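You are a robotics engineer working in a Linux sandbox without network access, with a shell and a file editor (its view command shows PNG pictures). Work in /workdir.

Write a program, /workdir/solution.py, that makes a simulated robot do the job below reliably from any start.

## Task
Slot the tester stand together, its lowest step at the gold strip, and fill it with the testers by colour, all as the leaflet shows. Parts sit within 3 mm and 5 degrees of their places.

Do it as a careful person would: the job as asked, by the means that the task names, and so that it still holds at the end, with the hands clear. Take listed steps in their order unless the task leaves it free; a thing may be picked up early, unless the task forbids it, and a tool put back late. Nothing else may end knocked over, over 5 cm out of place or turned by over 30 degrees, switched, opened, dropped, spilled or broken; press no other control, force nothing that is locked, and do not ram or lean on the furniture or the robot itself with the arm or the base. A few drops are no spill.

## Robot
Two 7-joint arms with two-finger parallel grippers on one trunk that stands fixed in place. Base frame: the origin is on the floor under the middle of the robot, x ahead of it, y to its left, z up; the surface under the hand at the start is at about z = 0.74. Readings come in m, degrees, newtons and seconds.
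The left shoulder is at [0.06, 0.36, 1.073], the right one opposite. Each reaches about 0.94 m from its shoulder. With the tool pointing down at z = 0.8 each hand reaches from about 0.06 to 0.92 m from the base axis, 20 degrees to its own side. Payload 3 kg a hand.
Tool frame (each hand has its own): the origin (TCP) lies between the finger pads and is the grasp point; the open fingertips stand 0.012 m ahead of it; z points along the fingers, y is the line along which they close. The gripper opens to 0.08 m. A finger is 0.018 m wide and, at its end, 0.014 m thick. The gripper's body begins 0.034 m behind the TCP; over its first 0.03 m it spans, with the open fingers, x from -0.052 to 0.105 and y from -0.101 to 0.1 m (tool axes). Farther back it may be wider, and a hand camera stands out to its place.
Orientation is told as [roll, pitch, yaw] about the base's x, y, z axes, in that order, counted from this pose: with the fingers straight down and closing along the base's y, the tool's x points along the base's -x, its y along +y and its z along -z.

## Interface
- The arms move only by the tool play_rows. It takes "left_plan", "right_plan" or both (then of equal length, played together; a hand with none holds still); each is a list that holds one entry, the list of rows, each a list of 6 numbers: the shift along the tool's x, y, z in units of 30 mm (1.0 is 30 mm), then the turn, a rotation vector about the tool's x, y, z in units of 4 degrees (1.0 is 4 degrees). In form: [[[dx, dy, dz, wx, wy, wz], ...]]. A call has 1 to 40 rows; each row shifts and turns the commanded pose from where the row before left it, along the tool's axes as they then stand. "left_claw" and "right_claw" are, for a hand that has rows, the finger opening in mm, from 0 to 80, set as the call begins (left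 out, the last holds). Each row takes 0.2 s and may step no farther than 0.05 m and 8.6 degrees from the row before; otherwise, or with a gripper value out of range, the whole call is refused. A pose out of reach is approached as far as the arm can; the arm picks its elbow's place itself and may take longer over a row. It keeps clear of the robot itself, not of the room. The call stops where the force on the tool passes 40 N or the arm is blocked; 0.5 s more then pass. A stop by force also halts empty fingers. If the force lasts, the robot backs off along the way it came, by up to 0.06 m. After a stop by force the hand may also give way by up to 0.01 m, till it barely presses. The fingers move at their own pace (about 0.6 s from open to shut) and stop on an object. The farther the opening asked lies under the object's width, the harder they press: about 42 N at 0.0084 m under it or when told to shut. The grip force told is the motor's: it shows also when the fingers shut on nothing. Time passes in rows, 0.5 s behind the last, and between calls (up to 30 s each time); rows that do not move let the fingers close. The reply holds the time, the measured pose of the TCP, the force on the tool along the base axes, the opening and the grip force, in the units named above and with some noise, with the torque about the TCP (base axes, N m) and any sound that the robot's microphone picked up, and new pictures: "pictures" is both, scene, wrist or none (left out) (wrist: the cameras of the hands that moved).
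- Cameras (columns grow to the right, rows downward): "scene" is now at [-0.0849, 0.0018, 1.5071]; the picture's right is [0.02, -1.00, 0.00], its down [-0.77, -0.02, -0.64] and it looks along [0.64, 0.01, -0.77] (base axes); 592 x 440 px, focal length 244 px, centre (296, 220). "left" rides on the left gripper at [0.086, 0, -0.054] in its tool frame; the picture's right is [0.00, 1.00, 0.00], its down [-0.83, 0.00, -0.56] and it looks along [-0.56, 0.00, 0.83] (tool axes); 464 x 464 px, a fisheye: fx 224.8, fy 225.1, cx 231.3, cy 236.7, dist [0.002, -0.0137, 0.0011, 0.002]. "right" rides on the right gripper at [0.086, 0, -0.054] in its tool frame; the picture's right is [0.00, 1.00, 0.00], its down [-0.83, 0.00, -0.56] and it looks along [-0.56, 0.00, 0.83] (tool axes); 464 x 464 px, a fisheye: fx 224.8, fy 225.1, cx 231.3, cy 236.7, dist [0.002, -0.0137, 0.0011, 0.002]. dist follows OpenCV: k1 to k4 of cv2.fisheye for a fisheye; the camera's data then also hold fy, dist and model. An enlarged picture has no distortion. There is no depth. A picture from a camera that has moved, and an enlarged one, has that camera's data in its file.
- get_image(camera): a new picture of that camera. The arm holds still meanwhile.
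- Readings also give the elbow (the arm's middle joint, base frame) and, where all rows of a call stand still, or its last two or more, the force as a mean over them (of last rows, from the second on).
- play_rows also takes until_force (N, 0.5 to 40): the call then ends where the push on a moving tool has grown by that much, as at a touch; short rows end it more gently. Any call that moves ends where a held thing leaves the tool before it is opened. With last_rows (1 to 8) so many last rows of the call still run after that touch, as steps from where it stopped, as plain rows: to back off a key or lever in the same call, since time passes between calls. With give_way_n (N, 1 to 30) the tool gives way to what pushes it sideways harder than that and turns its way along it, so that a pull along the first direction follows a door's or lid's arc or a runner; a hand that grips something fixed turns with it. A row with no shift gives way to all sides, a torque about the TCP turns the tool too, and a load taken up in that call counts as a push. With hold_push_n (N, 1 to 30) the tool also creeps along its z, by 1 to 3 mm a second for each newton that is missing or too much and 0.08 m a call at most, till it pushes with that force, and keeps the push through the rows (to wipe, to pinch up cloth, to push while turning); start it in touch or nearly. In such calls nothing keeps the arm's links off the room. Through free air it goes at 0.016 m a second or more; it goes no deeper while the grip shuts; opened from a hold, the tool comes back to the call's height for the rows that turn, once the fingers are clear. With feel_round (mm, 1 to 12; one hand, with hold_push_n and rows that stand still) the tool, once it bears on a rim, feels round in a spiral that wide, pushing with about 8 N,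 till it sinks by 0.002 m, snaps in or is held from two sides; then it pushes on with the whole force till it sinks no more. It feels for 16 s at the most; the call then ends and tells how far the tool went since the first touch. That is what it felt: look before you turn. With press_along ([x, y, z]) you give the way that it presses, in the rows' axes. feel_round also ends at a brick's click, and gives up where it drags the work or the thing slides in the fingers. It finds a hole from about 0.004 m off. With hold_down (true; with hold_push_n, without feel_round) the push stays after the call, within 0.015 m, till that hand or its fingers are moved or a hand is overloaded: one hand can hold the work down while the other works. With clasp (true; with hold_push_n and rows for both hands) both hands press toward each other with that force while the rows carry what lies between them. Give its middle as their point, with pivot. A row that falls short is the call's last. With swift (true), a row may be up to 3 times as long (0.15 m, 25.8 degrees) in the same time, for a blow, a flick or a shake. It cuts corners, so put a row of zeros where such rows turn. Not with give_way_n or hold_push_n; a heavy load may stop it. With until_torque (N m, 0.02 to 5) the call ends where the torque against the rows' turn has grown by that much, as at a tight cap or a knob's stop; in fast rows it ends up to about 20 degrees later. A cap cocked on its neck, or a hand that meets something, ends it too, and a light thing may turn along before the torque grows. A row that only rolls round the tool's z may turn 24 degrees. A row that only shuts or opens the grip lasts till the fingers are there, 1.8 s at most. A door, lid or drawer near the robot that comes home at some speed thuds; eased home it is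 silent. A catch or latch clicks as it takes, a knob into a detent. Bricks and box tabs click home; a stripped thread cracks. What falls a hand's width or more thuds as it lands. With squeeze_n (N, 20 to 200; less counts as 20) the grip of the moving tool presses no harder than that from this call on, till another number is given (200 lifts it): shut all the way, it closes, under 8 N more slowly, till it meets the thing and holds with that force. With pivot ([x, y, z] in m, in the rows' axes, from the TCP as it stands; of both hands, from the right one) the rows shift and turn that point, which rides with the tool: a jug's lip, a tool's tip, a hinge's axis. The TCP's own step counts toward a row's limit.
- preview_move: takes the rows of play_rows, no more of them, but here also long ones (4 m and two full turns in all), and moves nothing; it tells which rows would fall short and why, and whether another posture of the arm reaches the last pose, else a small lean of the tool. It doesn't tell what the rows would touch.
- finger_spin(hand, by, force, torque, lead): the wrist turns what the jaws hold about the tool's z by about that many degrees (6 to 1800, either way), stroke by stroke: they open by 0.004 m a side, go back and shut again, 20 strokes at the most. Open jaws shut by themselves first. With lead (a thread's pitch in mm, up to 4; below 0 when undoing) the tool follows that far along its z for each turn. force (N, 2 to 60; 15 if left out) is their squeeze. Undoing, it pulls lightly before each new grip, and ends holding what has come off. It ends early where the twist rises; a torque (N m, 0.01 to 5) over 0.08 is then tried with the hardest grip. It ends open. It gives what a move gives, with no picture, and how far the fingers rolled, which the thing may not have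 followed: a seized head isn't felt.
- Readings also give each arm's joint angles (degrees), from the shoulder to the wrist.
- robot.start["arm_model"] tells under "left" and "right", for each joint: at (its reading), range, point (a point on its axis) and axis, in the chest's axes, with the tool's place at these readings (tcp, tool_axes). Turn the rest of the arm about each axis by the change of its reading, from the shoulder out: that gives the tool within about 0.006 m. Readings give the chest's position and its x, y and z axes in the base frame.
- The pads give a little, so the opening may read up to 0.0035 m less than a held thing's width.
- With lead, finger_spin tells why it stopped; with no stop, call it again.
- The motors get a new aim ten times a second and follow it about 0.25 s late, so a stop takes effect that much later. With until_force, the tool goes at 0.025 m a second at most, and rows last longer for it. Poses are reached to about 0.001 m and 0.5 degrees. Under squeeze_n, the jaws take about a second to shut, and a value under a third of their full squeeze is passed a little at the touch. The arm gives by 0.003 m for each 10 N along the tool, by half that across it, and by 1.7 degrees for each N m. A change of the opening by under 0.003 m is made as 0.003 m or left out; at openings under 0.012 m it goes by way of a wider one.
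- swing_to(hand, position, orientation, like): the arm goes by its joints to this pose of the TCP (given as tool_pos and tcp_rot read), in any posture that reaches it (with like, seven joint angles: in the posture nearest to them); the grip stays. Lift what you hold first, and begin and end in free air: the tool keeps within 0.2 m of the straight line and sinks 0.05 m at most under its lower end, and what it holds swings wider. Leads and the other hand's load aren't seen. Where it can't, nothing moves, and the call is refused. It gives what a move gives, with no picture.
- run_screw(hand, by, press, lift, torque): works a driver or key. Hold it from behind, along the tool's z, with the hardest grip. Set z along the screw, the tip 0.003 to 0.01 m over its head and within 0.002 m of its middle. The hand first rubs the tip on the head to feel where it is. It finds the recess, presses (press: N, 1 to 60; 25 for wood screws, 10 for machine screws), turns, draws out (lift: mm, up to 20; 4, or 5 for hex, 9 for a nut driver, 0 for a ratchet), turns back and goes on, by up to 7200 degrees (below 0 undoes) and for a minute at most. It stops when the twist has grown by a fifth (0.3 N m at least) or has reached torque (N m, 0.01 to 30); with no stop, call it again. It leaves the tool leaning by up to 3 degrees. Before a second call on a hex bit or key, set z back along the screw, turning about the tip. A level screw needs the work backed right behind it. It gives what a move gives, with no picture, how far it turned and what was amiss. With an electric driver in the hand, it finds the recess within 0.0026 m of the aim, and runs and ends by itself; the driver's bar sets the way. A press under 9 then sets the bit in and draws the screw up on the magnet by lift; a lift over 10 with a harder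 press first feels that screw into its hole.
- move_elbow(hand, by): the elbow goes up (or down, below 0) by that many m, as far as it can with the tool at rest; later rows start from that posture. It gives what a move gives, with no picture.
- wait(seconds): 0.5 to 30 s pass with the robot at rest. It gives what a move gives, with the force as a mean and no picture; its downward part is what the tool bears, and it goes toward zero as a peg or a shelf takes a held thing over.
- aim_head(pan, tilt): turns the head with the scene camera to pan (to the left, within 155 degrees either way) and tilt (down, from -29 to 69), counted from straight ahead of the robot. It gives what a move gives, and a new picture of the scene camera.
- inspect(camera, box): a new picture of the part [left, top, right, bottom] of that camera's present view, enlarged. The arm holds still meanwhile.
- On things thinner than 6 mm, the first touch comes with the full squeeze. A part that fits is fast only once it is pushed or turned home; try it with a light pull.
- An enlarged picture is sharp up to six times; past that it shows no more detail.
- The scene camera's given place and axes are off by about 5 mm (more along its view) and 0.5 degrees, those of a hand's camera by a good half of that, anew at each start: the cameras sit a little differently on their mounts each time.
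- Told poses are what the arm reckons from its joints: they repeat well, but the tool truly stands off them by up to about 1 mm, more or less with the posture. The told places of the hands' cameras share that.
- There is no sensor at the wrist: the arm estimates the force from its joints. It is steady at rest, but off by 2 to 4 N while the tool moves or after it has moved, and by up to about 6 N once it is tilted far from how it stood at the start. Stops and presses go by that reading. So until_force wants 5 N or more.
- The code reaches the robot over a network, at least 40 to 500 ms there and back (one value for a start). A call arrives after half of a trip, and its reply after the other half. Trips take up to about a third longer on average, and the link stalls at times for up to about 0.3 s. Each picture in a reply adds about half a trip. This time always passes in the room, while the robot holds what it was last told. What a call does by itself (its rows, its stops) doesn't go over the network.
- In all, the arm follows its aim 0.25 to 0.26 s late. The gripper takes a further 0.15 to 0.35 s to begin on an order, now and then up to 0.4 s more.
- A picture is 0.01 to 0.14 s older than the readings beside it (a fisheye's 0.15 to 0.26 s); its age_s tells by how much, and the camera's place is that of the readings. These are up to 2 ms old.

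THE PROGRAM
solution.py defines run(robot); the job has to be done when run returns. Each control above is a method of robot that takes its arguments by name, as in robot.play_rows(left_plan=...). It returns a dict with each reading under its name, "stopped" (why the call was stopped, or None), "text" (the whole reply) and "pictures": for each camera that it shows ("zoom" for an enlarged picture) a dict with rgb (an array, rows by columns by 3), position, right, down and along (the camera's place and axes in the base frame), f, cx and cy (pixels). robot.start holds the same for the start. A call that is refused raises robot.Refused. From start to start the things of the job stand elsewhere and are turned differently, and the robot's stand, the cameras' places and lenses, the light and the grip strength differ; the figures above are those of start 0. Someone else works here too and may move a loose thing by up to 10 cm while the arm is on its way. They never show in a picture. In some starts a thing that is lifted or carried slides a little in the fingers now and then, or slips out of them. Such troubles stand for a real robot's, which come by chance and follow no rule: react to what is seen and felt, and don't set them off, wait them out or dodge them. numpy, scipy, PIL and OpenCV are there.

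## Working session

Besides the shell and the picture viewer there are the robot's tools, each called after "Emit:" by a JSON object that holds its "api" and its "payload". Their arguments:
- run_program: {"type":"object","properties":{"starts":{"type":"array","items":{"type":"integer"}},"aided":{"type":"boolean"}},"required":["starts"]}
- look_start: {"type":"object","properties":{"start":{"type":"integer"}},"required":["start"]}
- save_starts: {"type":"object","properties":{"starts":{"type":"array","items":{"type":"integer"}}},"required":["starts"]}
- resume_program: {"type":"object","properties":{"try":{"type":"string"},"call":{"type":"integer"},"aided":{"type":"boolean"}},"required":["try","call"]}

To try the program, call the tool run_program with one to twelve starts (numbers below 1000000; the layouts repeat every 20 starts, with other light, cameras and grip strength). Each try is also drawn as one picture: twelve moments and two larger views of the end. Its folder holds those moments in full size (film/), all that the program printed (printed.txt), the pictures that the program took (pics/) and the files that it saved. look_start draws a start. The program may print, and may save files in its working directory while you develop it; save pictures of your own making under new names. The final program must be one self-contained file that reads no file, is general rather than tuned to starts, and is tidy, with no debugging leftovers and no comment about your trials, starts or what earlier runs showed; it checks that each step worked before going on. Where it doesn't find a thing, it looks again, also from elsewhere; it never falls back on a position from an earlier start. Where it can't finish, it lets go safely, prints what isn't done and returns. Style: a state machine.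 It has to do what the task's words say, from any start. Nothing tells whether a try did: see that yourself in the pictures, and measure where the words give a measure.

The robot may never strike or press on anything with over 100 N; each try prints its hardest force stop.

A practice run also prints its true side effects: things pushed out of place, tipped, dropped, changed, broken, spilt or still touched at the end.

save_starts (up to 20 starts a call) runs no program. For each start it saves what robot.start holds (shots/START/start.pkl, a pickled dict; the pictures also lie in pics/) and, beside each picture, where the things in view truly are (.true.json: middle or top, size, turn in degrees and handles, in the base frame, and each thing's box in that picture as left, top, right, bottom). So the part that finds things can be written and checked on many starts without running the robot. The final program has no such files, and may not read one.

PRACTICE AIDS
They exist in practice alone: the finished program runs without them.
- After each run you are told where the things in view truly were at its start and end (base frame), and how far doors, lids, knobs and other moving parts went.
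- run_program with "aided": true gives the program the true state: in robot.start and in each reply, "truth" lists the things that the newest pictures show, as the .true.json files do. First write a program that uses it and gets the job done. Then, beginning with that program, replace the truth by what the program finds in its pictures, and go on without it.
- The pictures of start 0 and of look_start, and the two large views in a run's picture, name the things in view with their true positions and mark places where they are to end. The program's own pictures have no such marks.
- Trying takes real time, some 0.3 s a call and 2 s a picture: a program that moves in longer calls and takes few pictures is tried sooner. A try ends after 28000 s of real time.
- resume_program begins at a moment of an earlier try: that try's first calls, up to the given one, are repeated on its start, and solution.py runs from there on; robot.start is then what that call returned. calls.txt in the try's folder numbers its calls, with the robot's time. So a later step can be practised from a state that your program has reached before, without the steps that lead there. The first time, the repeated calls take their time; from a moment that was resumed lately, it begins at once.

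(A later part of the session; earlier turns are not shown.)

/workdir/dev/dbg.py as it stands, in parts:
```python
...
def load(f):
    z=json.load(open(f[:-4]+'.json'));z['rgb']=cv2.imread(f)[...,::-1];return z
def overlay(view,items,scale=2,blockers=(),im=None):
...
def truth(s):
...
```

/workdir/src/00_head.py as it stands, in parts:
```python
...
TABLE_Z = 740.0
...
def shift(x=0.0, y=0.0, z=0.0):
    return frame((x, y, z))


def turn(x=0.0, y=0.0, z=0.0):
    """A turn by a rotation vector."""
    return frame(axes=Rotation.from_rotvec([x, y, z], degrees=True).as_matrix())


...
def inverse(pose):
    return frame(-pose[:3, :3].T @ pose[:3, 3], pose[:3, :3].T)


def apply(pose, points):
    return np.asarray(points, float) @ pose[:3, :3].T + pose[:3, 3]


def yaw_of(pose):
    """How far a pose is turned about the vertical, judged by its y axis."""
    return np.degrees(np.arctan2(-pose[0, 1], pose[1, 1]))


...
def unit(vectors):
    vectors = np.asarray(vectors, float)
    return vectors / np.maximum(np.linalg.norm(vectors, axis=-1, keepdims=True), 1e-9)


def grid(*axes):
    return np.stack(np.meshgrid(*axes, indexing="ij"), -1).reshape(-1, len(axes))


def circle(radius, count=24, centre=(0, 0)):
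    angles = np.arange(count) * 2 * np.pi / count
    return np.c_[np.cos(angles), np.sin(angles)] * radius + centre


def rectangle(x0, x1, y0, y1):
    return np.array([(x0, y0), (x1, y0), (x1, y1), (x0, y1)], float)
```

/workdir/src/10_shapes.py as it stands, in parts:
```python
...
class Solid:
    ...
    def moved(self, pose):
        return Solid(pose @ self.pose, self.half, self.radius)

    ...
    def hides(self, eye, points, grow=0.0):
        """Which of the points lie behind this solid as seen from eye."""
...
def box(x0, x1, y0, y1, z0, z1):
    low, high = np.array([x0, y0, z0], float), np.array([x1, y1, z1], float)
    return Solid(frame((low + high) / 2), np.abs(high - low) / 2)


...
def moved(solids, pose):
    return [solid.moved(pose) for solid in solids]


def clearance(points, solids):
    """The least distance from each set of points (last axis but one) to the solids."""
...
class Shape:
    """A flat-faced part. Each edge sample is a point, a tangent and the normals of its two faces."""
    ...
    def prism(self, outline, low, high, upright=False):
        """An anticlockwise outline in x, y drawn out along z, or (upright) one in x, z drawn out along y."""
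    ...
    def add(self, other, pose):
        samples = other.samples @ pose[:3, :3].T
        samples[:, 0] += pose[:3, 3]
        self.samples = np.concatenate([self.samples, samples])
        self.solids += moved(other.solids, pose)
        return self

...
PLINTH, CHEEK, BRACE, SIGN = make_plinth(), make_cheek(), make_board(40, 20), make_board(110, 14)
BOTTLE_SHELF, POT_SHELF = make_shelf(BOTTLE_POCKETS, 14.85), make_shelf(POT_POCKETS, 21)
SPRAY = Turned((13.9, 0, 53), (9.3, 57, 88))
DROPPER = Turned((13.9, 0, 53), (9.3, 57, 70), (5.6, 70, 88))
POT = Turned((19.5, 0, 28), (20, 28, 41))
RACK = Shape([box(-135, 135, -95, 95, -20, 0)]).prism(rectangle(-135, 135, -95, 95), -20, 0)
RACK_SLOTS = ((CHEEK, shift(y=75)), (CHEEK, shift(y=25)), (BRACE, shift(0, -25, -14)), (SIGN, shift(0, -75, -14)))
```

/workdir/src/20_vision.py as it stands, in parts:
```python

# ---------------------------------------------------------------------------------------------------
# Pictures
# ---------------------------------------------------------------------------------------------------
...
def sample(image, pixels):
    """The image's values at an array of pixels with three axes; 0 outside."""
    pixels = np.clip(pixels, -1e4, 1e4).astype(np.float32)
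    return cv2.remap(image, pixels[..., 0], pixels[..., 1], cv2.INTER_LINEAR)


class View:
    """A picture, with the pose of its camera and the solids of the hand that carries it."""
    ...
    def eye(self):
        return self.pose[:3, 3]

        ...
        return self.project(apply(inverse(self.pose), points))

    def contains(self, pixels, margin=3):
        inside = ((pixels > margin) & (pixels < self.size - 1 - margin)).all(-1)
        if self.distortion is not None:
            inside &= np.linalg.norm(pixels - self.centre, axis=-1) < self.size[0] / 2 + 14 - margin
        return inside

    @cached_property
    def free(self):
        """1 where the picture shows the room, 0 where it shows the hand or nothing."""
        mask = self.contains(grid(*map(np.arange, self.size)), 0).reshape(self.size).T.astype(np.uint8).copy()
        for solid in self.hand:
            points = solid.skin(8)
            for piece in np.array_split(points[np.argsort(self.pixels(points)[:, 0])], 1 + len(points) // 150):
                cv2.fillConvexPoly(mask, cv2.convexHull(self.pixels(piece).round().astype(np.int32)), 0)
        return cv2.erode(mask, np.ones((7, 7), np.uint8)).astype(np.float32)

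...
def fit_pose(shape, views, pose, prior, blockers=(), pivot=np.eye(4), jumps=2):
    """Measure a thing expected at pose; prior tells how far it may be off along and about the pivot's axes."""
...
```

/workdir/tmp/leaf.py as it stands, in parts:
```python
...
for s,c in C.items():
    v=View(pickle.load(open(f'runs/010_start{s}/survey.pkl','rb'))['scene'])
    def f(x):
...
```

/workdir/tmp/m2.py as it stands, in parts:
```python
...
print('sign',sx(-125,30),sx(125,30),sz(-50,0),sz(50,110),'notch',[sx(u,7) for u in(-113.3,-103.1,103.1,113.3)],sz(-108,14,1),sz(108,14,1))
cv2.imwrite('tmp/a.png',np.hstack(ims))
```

```bash
cd /workdir; python3 - <<'E'
s=open('src/20_vision.py').read()
a=s.index('# ---------------------------------------------------------------------------------------------------\n# Finding things roughly')
b=s.index('# ---------------------------------------------------------------------------------------------------\n# Measuring things')
s=s[:a]+s[b:]
s=s.replace('''    @cached_property
    def free(self):''','''    def shows(self, points, blockers):
        """Which of the points are in sight."""
        seen = sample(self.free, self.pixels(points)[None])[0] > 0.99
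        for solid in blockers:
            seen &= ~solid.hides(self.eye, points + unit(self.eye - points), grow=-0.2)
        return seen

    def share(self, materials):
        return sum(self.materials[name] for name in materials) * self.free

    @cached_property
    def free(self):''')
open('src/20_vision.py','w').write(s)
s=open('src/10_shapes.py').read()
s+='''LEAFLET_FACE = turn(y=30)
LEAFLET = Shape([box(0, 195, -212, 212, 0, 4)])
LEAFLET.add(Shape([box(0, 4, -212, 212, 0, 304)]).prism(rectangle(0, 4, -212, 212), 0, 304), LEAFLET_FACE)
'''
open('src/10_shapes.py','w').write(s)
E
cat > src/25_finding.py <<'E'

# ---------------------------------------------------------------------------------------------------
# Finding things, by colour first
# ---------------------------------------------------------------------------------------------------

TABLE_AREA = (150, 1000, -700, 750)
CELL = 4.0


@dataclass
class Looks:
    """How a thing shows on the table: patches of (materials, weight, points) that count for or against it."""
    shape: Shape
    rest: np.ndarray  # the shape's pose over its spot on the table
    yaws: range
    patches: list

    def __post_init__(self):
        self.patches = [(names.split(), weight, np.array(points, float)) for names, weight, points in self.patches]

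    def matches(self, view, area, count):
        """The spots within the area where the patches suit a picture best."""
        rim = int(max(np.hypot(*points[:, :2].T).max() for _, _, points in self.patches) / CELL) + 2
        xs, ys = (np.arange(low - rim * CELL, high + rim * CELL, CELL) for low, high in (area[:2], area[2:]))
        rows, columns = len(xs) - 2 * rim, len(ys) - 2 * rim
        scores = np.zeros((len(self.yaws), rows, columns), np.float32)
        for materials, weight, points in self.patches:
            for z in np.unique(points[:, 2]):
                pixels = view.pixels(grid(xs, ys, [TABLE_Z + z])).reshape(len(xs), len(ys), 2)
                layer = sample(view.share(materials), pixels) * np.float32(weight / len(points))
                for score, yaw in zip(scores, self.yaws):
                    for i, j in (apply(turn(z=yaw), points[points[:, 2] == z])[:, :2] / CELL).round().astype(int) + rim:
                        score += layer[i:i + rows, j:j + columns]
        best, best_yaw = scores.max(0), scores.argmax(0)
        for _ in range(count):
            i, j = np.unravel_index(best.argmax(), best.shape)
            if best[i, j] > 0.2:
                yield shift(xs[i + rim], ys[j + rim], TABLE_Z) @ turn(z=self.yaws[best_yaw[i, j]])
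            cv2.circle(best, (int(j), int(i)), int(30 / CELL), -1, -1)

    def score(self, views, spot, blockers):
        """How well the patches suit all the pictures, leaving out what is hidden."""
        total = 0.0
        for materials, weight, points in self.patches:
            points = apply(spot, points)
            shares = np.concatenate([sample(view.share(materials), view.pixels(points)[None])[0][view.shows(points, blockers)]
                                     for view in views])
            total += weight * shares.sum() / max(len(shares), 0.5 * len(points))
        return total

    def find(self, views, blockers, area=TABLE_AREA, count=3):
        """All likely places, the best first, as (merit, pose); none of them overlaps a blocker."""
        spots, found = [spot for view in views for spot in self.matches(view, area, count)], []
        scored = sorted(((self.score(views, spot, blockers), spot) for spot in spots), key=lambda item: -item[0])
        for score, spot in scored:
            skin = apply(spot @ self.rest, self.shape.skin)
            known = any(np.linalg.norm((spot @ self.rest - pose)[:3, 3]) < 20 for _, pose in found)
            if score > 0.25 and not known and np.mean(clearance(skin[:, None], blockers) < 0) < 0.15:
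                fit = fit_pose(self.shape, views, spot @ self.rest, (5, 5, 0, 0, 0, 2.5 * (len(self.yaws) > 1)), blockers,
                               pivot=inverse(self.rest))
                found.append((score * fit.quality, fit.pose))
        return sorted(found, key=lambda item: -item[0])


def slab(x0, x1, y0, y1, z, step=22):
    return grid(*[np.linspace(a, b, int((b - a) / step) + 1) for a, b in ((x0, x1), (y0, y1))], [z])


def border(x, y, z):
    points = slab(-x, x, -y, y, z)
    return points[(np.abs(points[:, :2]) > (x - 1, y - 1)).any(1)]


def rings(radius, heights, count=6):
    return [(*point, z) for z in heights for point in circle(radius, count)]


def shelf_looks(shape):
    rails = np.r_[slab(-120, 120, -22, -22, 12, 16), slab(-120, 120, 22, 22, 12, 16), slab(-100, 100, 0, 0, 12)]
    return Looks(shape, np.eye(4), range(-90, 90, 4), [("wood yellow", 1, rails), ("wood yellow", -0.7, border(134, 36, 12))])


def tester_looks(shape, materials):
    if shape is POT:
        inside, around = rings(13, (20, 40)) + rings(5, (40,)), rings(34, (20, 40), 10)
    else:
        inside, around = rings(7, (8, 48)) + rings(2, (76, 83)), rings(27, (8, 48, 83), 8)
    return Looks(shape, np.eye(4), range(1), [(materials, 1.2, inside), (materials, -1, around)])


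def loaded_rack():
    shape = Shape().add(RACK, np.eye(4))
    for part, slot in RACK_SLOTS:
        shape.add(part, slot)
    return shape


PLINTH_LOOKS = Looks(PLINTH, shift(z=26), range(-180, 180, 5), [
    ("walnut brown", 0.7, slab(-125, 125, -85, 102, 26, 30)), ("walnut brown", -0.6, border(150, 127, 26)),
    ("yellow wood orange", 0.4, slab(-80, 80, -105, -105, 26))])
RACK_LOOKS = Looks(loaded_rack(), shift(z=20), range(-180, 180, 5), [
    ("sign black", 0.6, grid(range(-115, 116, 23), [-75], [35, 60, 108])),
    ("rack wood walnut", 0.5, slab(-125, 125, -50, 85, 20, 30)), ("table shade", -0.5, border(127, 87, 20)),
    ("sign black", -0.6, grid([-140, 140], [-75], [35, 60, 108]))])
LEAFLET_LOOKS = Looks(LEAFLET, np.eye(4), range(-30, 31, 5), [
    ("white grey", 0.6, apply(LEAFLET_FACE, np.r_[grid([0], range(-200, 201, 25), [8]), grid([0], [-205, 205], [30, 60, 90])])),
    ("white grey", -0.6, slab(-14, -14, -200, 200, 0)), ("table shade", 0.2, grid([-10, 10, 30], [-235, 235], [0])),
    ("table shade", -1, apply(LEAFLET_FACE, grid([0], range(-200, 201, 40), [30, 90]))),
    ("walnut brown wood rack sign", 0.5, apply(LEAFLET_FACE, grid([0], range(-180, -39, 20), [45, 60, 75])))])
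E
cat > tmp/find.py <<'E'
import sys,time; sys.path.insert(0,'dev')
from dbg import *
TESTERS=[('pink',SPRAY,'pink'),('purple',SPRAY,'purple'),('teal',SPRAY,'teal'),('black',SPRAY,'black'),('brown',DROPPER,'brown walnut'),('red',DROPPER,'red'),('orange',DROPPER,'orange'),('blue',DROPPER,'blue'),('white',POT,'white'),('yellow',POT,'yellow'),('green',POT,'green')]
ims=[]
for f in sys.argv[1:]:
    s=int(f.split('start')[1]); S=pickle.load(open(f+'/survey.pkl','rb')); T=truth(s); V=[View(t) for t in S['tiles']]; t0=time.time()
    B=[]; items=[]; out=''
    def rep(n,F,Tr=None):
        global out
        e='' if Tr is None or not F else '(%.0f)'%np.linalg.norm((F[0][1]-Tr)[:2,3])
        out+=f' {n} '+'/'.join('%.2f'%m for m,_ in F[:2 if n!='sh' else 5])+e
    for n,L,Tr in(('P',PLINTH_LOOKS,T['plinth']),('R',RACK_LOOKS,T['cheek2']@shift(y=-25)),('L',LEAFLET_LOOKS,None)):
        F=L.find(V,B,count=2); rep(n,F,Tr)
        if F: B+=moved(L.shape.solids,F[0][1]); items.append((L.shape,F[0][1],(0,255,0)))
        if n=='P': out+='[%.0f]'%yaw_of(inverse(Tr)@F[0][1])
    for n,sh,k in(('pshelf',POT_SHELF,1),('bshelf',BOTTLE_SHELF,2)):
        F=shelf_looks(sh).find(V,B,count=5); rep('sh',F,T[n] if k==1 else None)
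        for m,p in F[:k]: B+=moved(sh.solids,p); items.append((sh,p,(255,0,255)))
    out+='\n    '
    for n,sh,m in TESTERS:
        F=tester_looks(sh,m).find(V,B); rep(n[:3],F,T.get(n))
        if F: items.append((sh,F[0][1],(0,0,255)))
    print(s,'%.0fs'%(time.time()-t0),out)
    ims.append(np.hstack([overlay(v,items,1,B) for v in V]))
cv2.imwrite('tmp/a.png',np.vstack(ims[:4]))
E
python3 tmp/find.py runs/010_start4? runs/008_start2?
```

```text
40 6s  P 0.84/0.66(7)[-0] R 0.70(7) L 1.20/0.39 sh 0.68/0.64/0.46/0.30/0.27(6) sh 0.83/0.66
     pin 0.84/0.22(6) pur 0.86/0.24(7) tea 0.90/0.25 bla 0.50/0.18 bro 0.69/0.08(4) red 0.54/0.12(6) ora 0.65/0.11(5) blu 0.59/0.16(5) whi 0.91/0.14(7) yel 1.10/0.11(6) gre 1.08/0.16(7)
43 6s  P 0.75/0.36(9)[1] R 0.73/0.33(10) L 1.16/0.33 sh 0.76/0.52/0.37/0.32/0.29(6) sh 0.72/0.41/0.33
     pin 0.81/0.18(8) pur 0.87/0.38(12) tea 0.73/0.20 bla 0.55/0.34 bro 0.53/0.23(6) red 0.72/0.16(12) ora 0.50/0.09(9) blu 0.64/0.10(9) whi 0.91/0.14(10) yel 1.08/0.25(7) gre 1.10/0.31(9)
46 6s  P 0.91/0.42(6)[-1] R 0.78/0.26(4) L 1.16/0.38 sh 0.88/0.56/0.50/0.41/0.40(9) sh 0.80/0.72
     pin 0.81/0.17(8) pur 0.54/0.13(4) tea 0.61/0.15 bla 0.57/0.36 bro 0.45(7) red 0.67/0.20(5) ora 0.50/0.10(8) blu 0.59/0.10(4) whi 0.85/0.08(2) yel 1.03/0.09(5) gre 1.01/0.18(1)
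49 6s  P 0.91/0.40(3)[1] R 0.70/0.33(5) L 1.19/0.09 sh 0.77/0.57/0.52/0.41/0.33(2) sh 0.79/0.72/0.36/0.35
     pin 0.71/0.17(3) pur 0.92/0.22(5) tea 0.88/0.22 bla 0.60/0.36 bro 0.54(2) red 0.69/0.18(5) ora 0.79/0.13(4) blu 0.63/0.18(6) whi 0.72/0.19(3) yel 0.88/0.18(4) gre 1.02/0.26(6)
20 6s  P 0.87/0.34(2)[-0] R 0.78/0.39(1) L 1.20 sh 0.71/0.65/0.48/0.28/0.26(3) sh 0.84/0.69/0.37
     pin 0.85/0.06(3) pur 0.70/0.27(1) tea 0.68/0.23 bla 0.36/0.11 bro 0.59/0.13(5) red 0.61/0.14(1) ora 0.70/0.10(2) blu 0.64/0.09(2) whi 0.89/0.22(4) yel 1.09/0.14(3) gre 1.01/0.07(3)
21 6s  P 0.75/0.34(5)[0] R 0.77/0.26(5) L 1.06/0.52 sh 0.67/0.55/0.48/0.30/0.27(6) sh 0.74/0.67/0.32/0.28
     pin 0.84/0.19(7) pur 0.80/0.27(4) tea 0.59/0.22 bla 0.57/0.31 bro 0.62/0.19(9) red 0.59/0.06(5) ora 0.70/0.12(5) blu 0.82/0.14(7) whi 0.75/0.15(5) yel 0.98/0.21(6) gre 0.71/0.19(4)
22 6s  P 0.81/0.45(5)[-1] R 0.73/0.30(3) L 1.15/0.55 sh 0.68/0.59/0.42/0.41/0.40(10) sh 0.76/0.64/0.37/0.36
     pin 0.93/0.12(5) pur 0.88/0.17(6) tea 0.80/0.22 bla 0.49/0.16 bro 0.42/0.06(8) red 0.69/0.30(7) ora 0.71/0.08(5) blu 0.72/0.17(4) whi 0.84/0.14(7) yel 1.13(9) gre 0.99/0.29(6)
23 7s  P 0.80/0.38(8)[1] R 0.73/0.31(8) L 1.21/0.40 sh 0.70/0.66/0.49/0.38/0.32(5) sh 0.86/0.71/0.46/0.29
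     pin 0.79/0.16(5) pur 0.97/0.37(9) tea 0.82/0.17 bla 0.59/0.18 bro 0.58/0.07(5) red 0.73/0.14(9) ora 0.52/0.05(7) blu 0.80/0.20(6) whi 0.88/0.19(6) yel 1.05/0.18(5) gre 1.07/0.29(6)
24 6s  P 0.88/0.24(10)[0] R 0.78/0.30(8) L 1.18/0.62 sh 0.67/0.57/0.53/0.38/0.33(13) sh 0.77/0.69/0.35/0.33/0.06
     pin 0.90/0.22(6) pur 0.78/0.22(8) tea 0.88/0.32 bla 0.55/0.19 bro 0.59/0.34(14) red 0.67/0.22(6) ora 0.69/0.13(6) blu 0.74/0.08(11) whi 0.94/0.11(9) yel 1.15(12) gre 1.06/0.11(6)
25 6s  P 0.64/0.35(8)[1] R 0.64/0.23(7) L 1.01/0.62 sh 0.60/0.57/0.44/0.37/0.35(13) sh 0.72/0.62/0.36/0.34
     pin 0.90/0.18(7) pur 0.59/0.19(7) tea 0.71/0.17 bla 0.45/0.21 bro 0.53/0.18(10) red 0.56/0.14(5) ora 0.66/0.14(8) blu 0.66/0.14(7) whi 0.93/0.19(7) yel 1.05(14) gre 1.00/0.26(6)
26 6s  P 0.84/0.44(5)[-0] R 0.82/0.30(3) L 1.07/0.43 sh 0.87/0.60/0.50/0.39/0.30(7) sh 0.85/0.72/0.44/0.35
     pin 0.87/0.15(5) pur 0.56/0.19(4) tea 0.54/0.19 bla 0.39/0.22 bro 0.47(6) red 0.69/0.20(4) ora 0.59/0.17(8) blu 0.52/0.17(5) whi 0.87/0.30(3) yel 1.14/0.10(4) gre 0.99/0.10(3)
27 6s  P 0.42/0.16(8)[0] R 0.48/0.45(26) L 0.81/0.08 sh 0.62/0.60/0.53/0.38/0.35(194) sh 0.71/0.45/0.40/0.34
     pin 0.80/0.21(5) pur 0.56/0.25(5) tea 0.58/0.19 bla 0.31/0.21 bro 0.56/0.14(6) red 0.62/0.16(9) ora 0.55/0.10(4) blu 0.64/0.10(6) whi 0.65/0.18(10) yel 0.67/0.23(5) gre 0.75/0.19(9)
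28 6s  P 0.95/0.51(11)[-0] R 0.77/0.32(11) L 1.18/0.43 sh 0.76/0.63/0.47/0.30/0.29(8) sh 0.83/0.73/0.40/0.28
     pin 0.71/0.11(6) pur 0.82/0.26(9) tea 0.61/0.24 bla 0.33/0.20 bro 0.51/0.10(9) red 0.82/0.44(12) ora 0.57/0.11(8) blu 0.60/0.07(9) whi 0.77/0.23(8) yel 1.06(8) gre 1.10/0.13(8)
29 6s  P 0.84/0.34(6)[0] R 0.65(6) L 1.18 sh 0.74/0.56/0.49/0.37/0.37(5) sh 0.79/0.70/0.44/0.31
     pin 0.73/0.17(4) pur 0.78/0.28(3) tea 0.80/0.27 bla 0.51/0.33 bro 0.51/0.14(3) red 0.62/0.18(3) ora 0.82/0.13(2) blu 0.65/0.11(2) whi 0.93/0.20(4) yel 0.93/0.17(4) gre 0.99/0.25(5)
```

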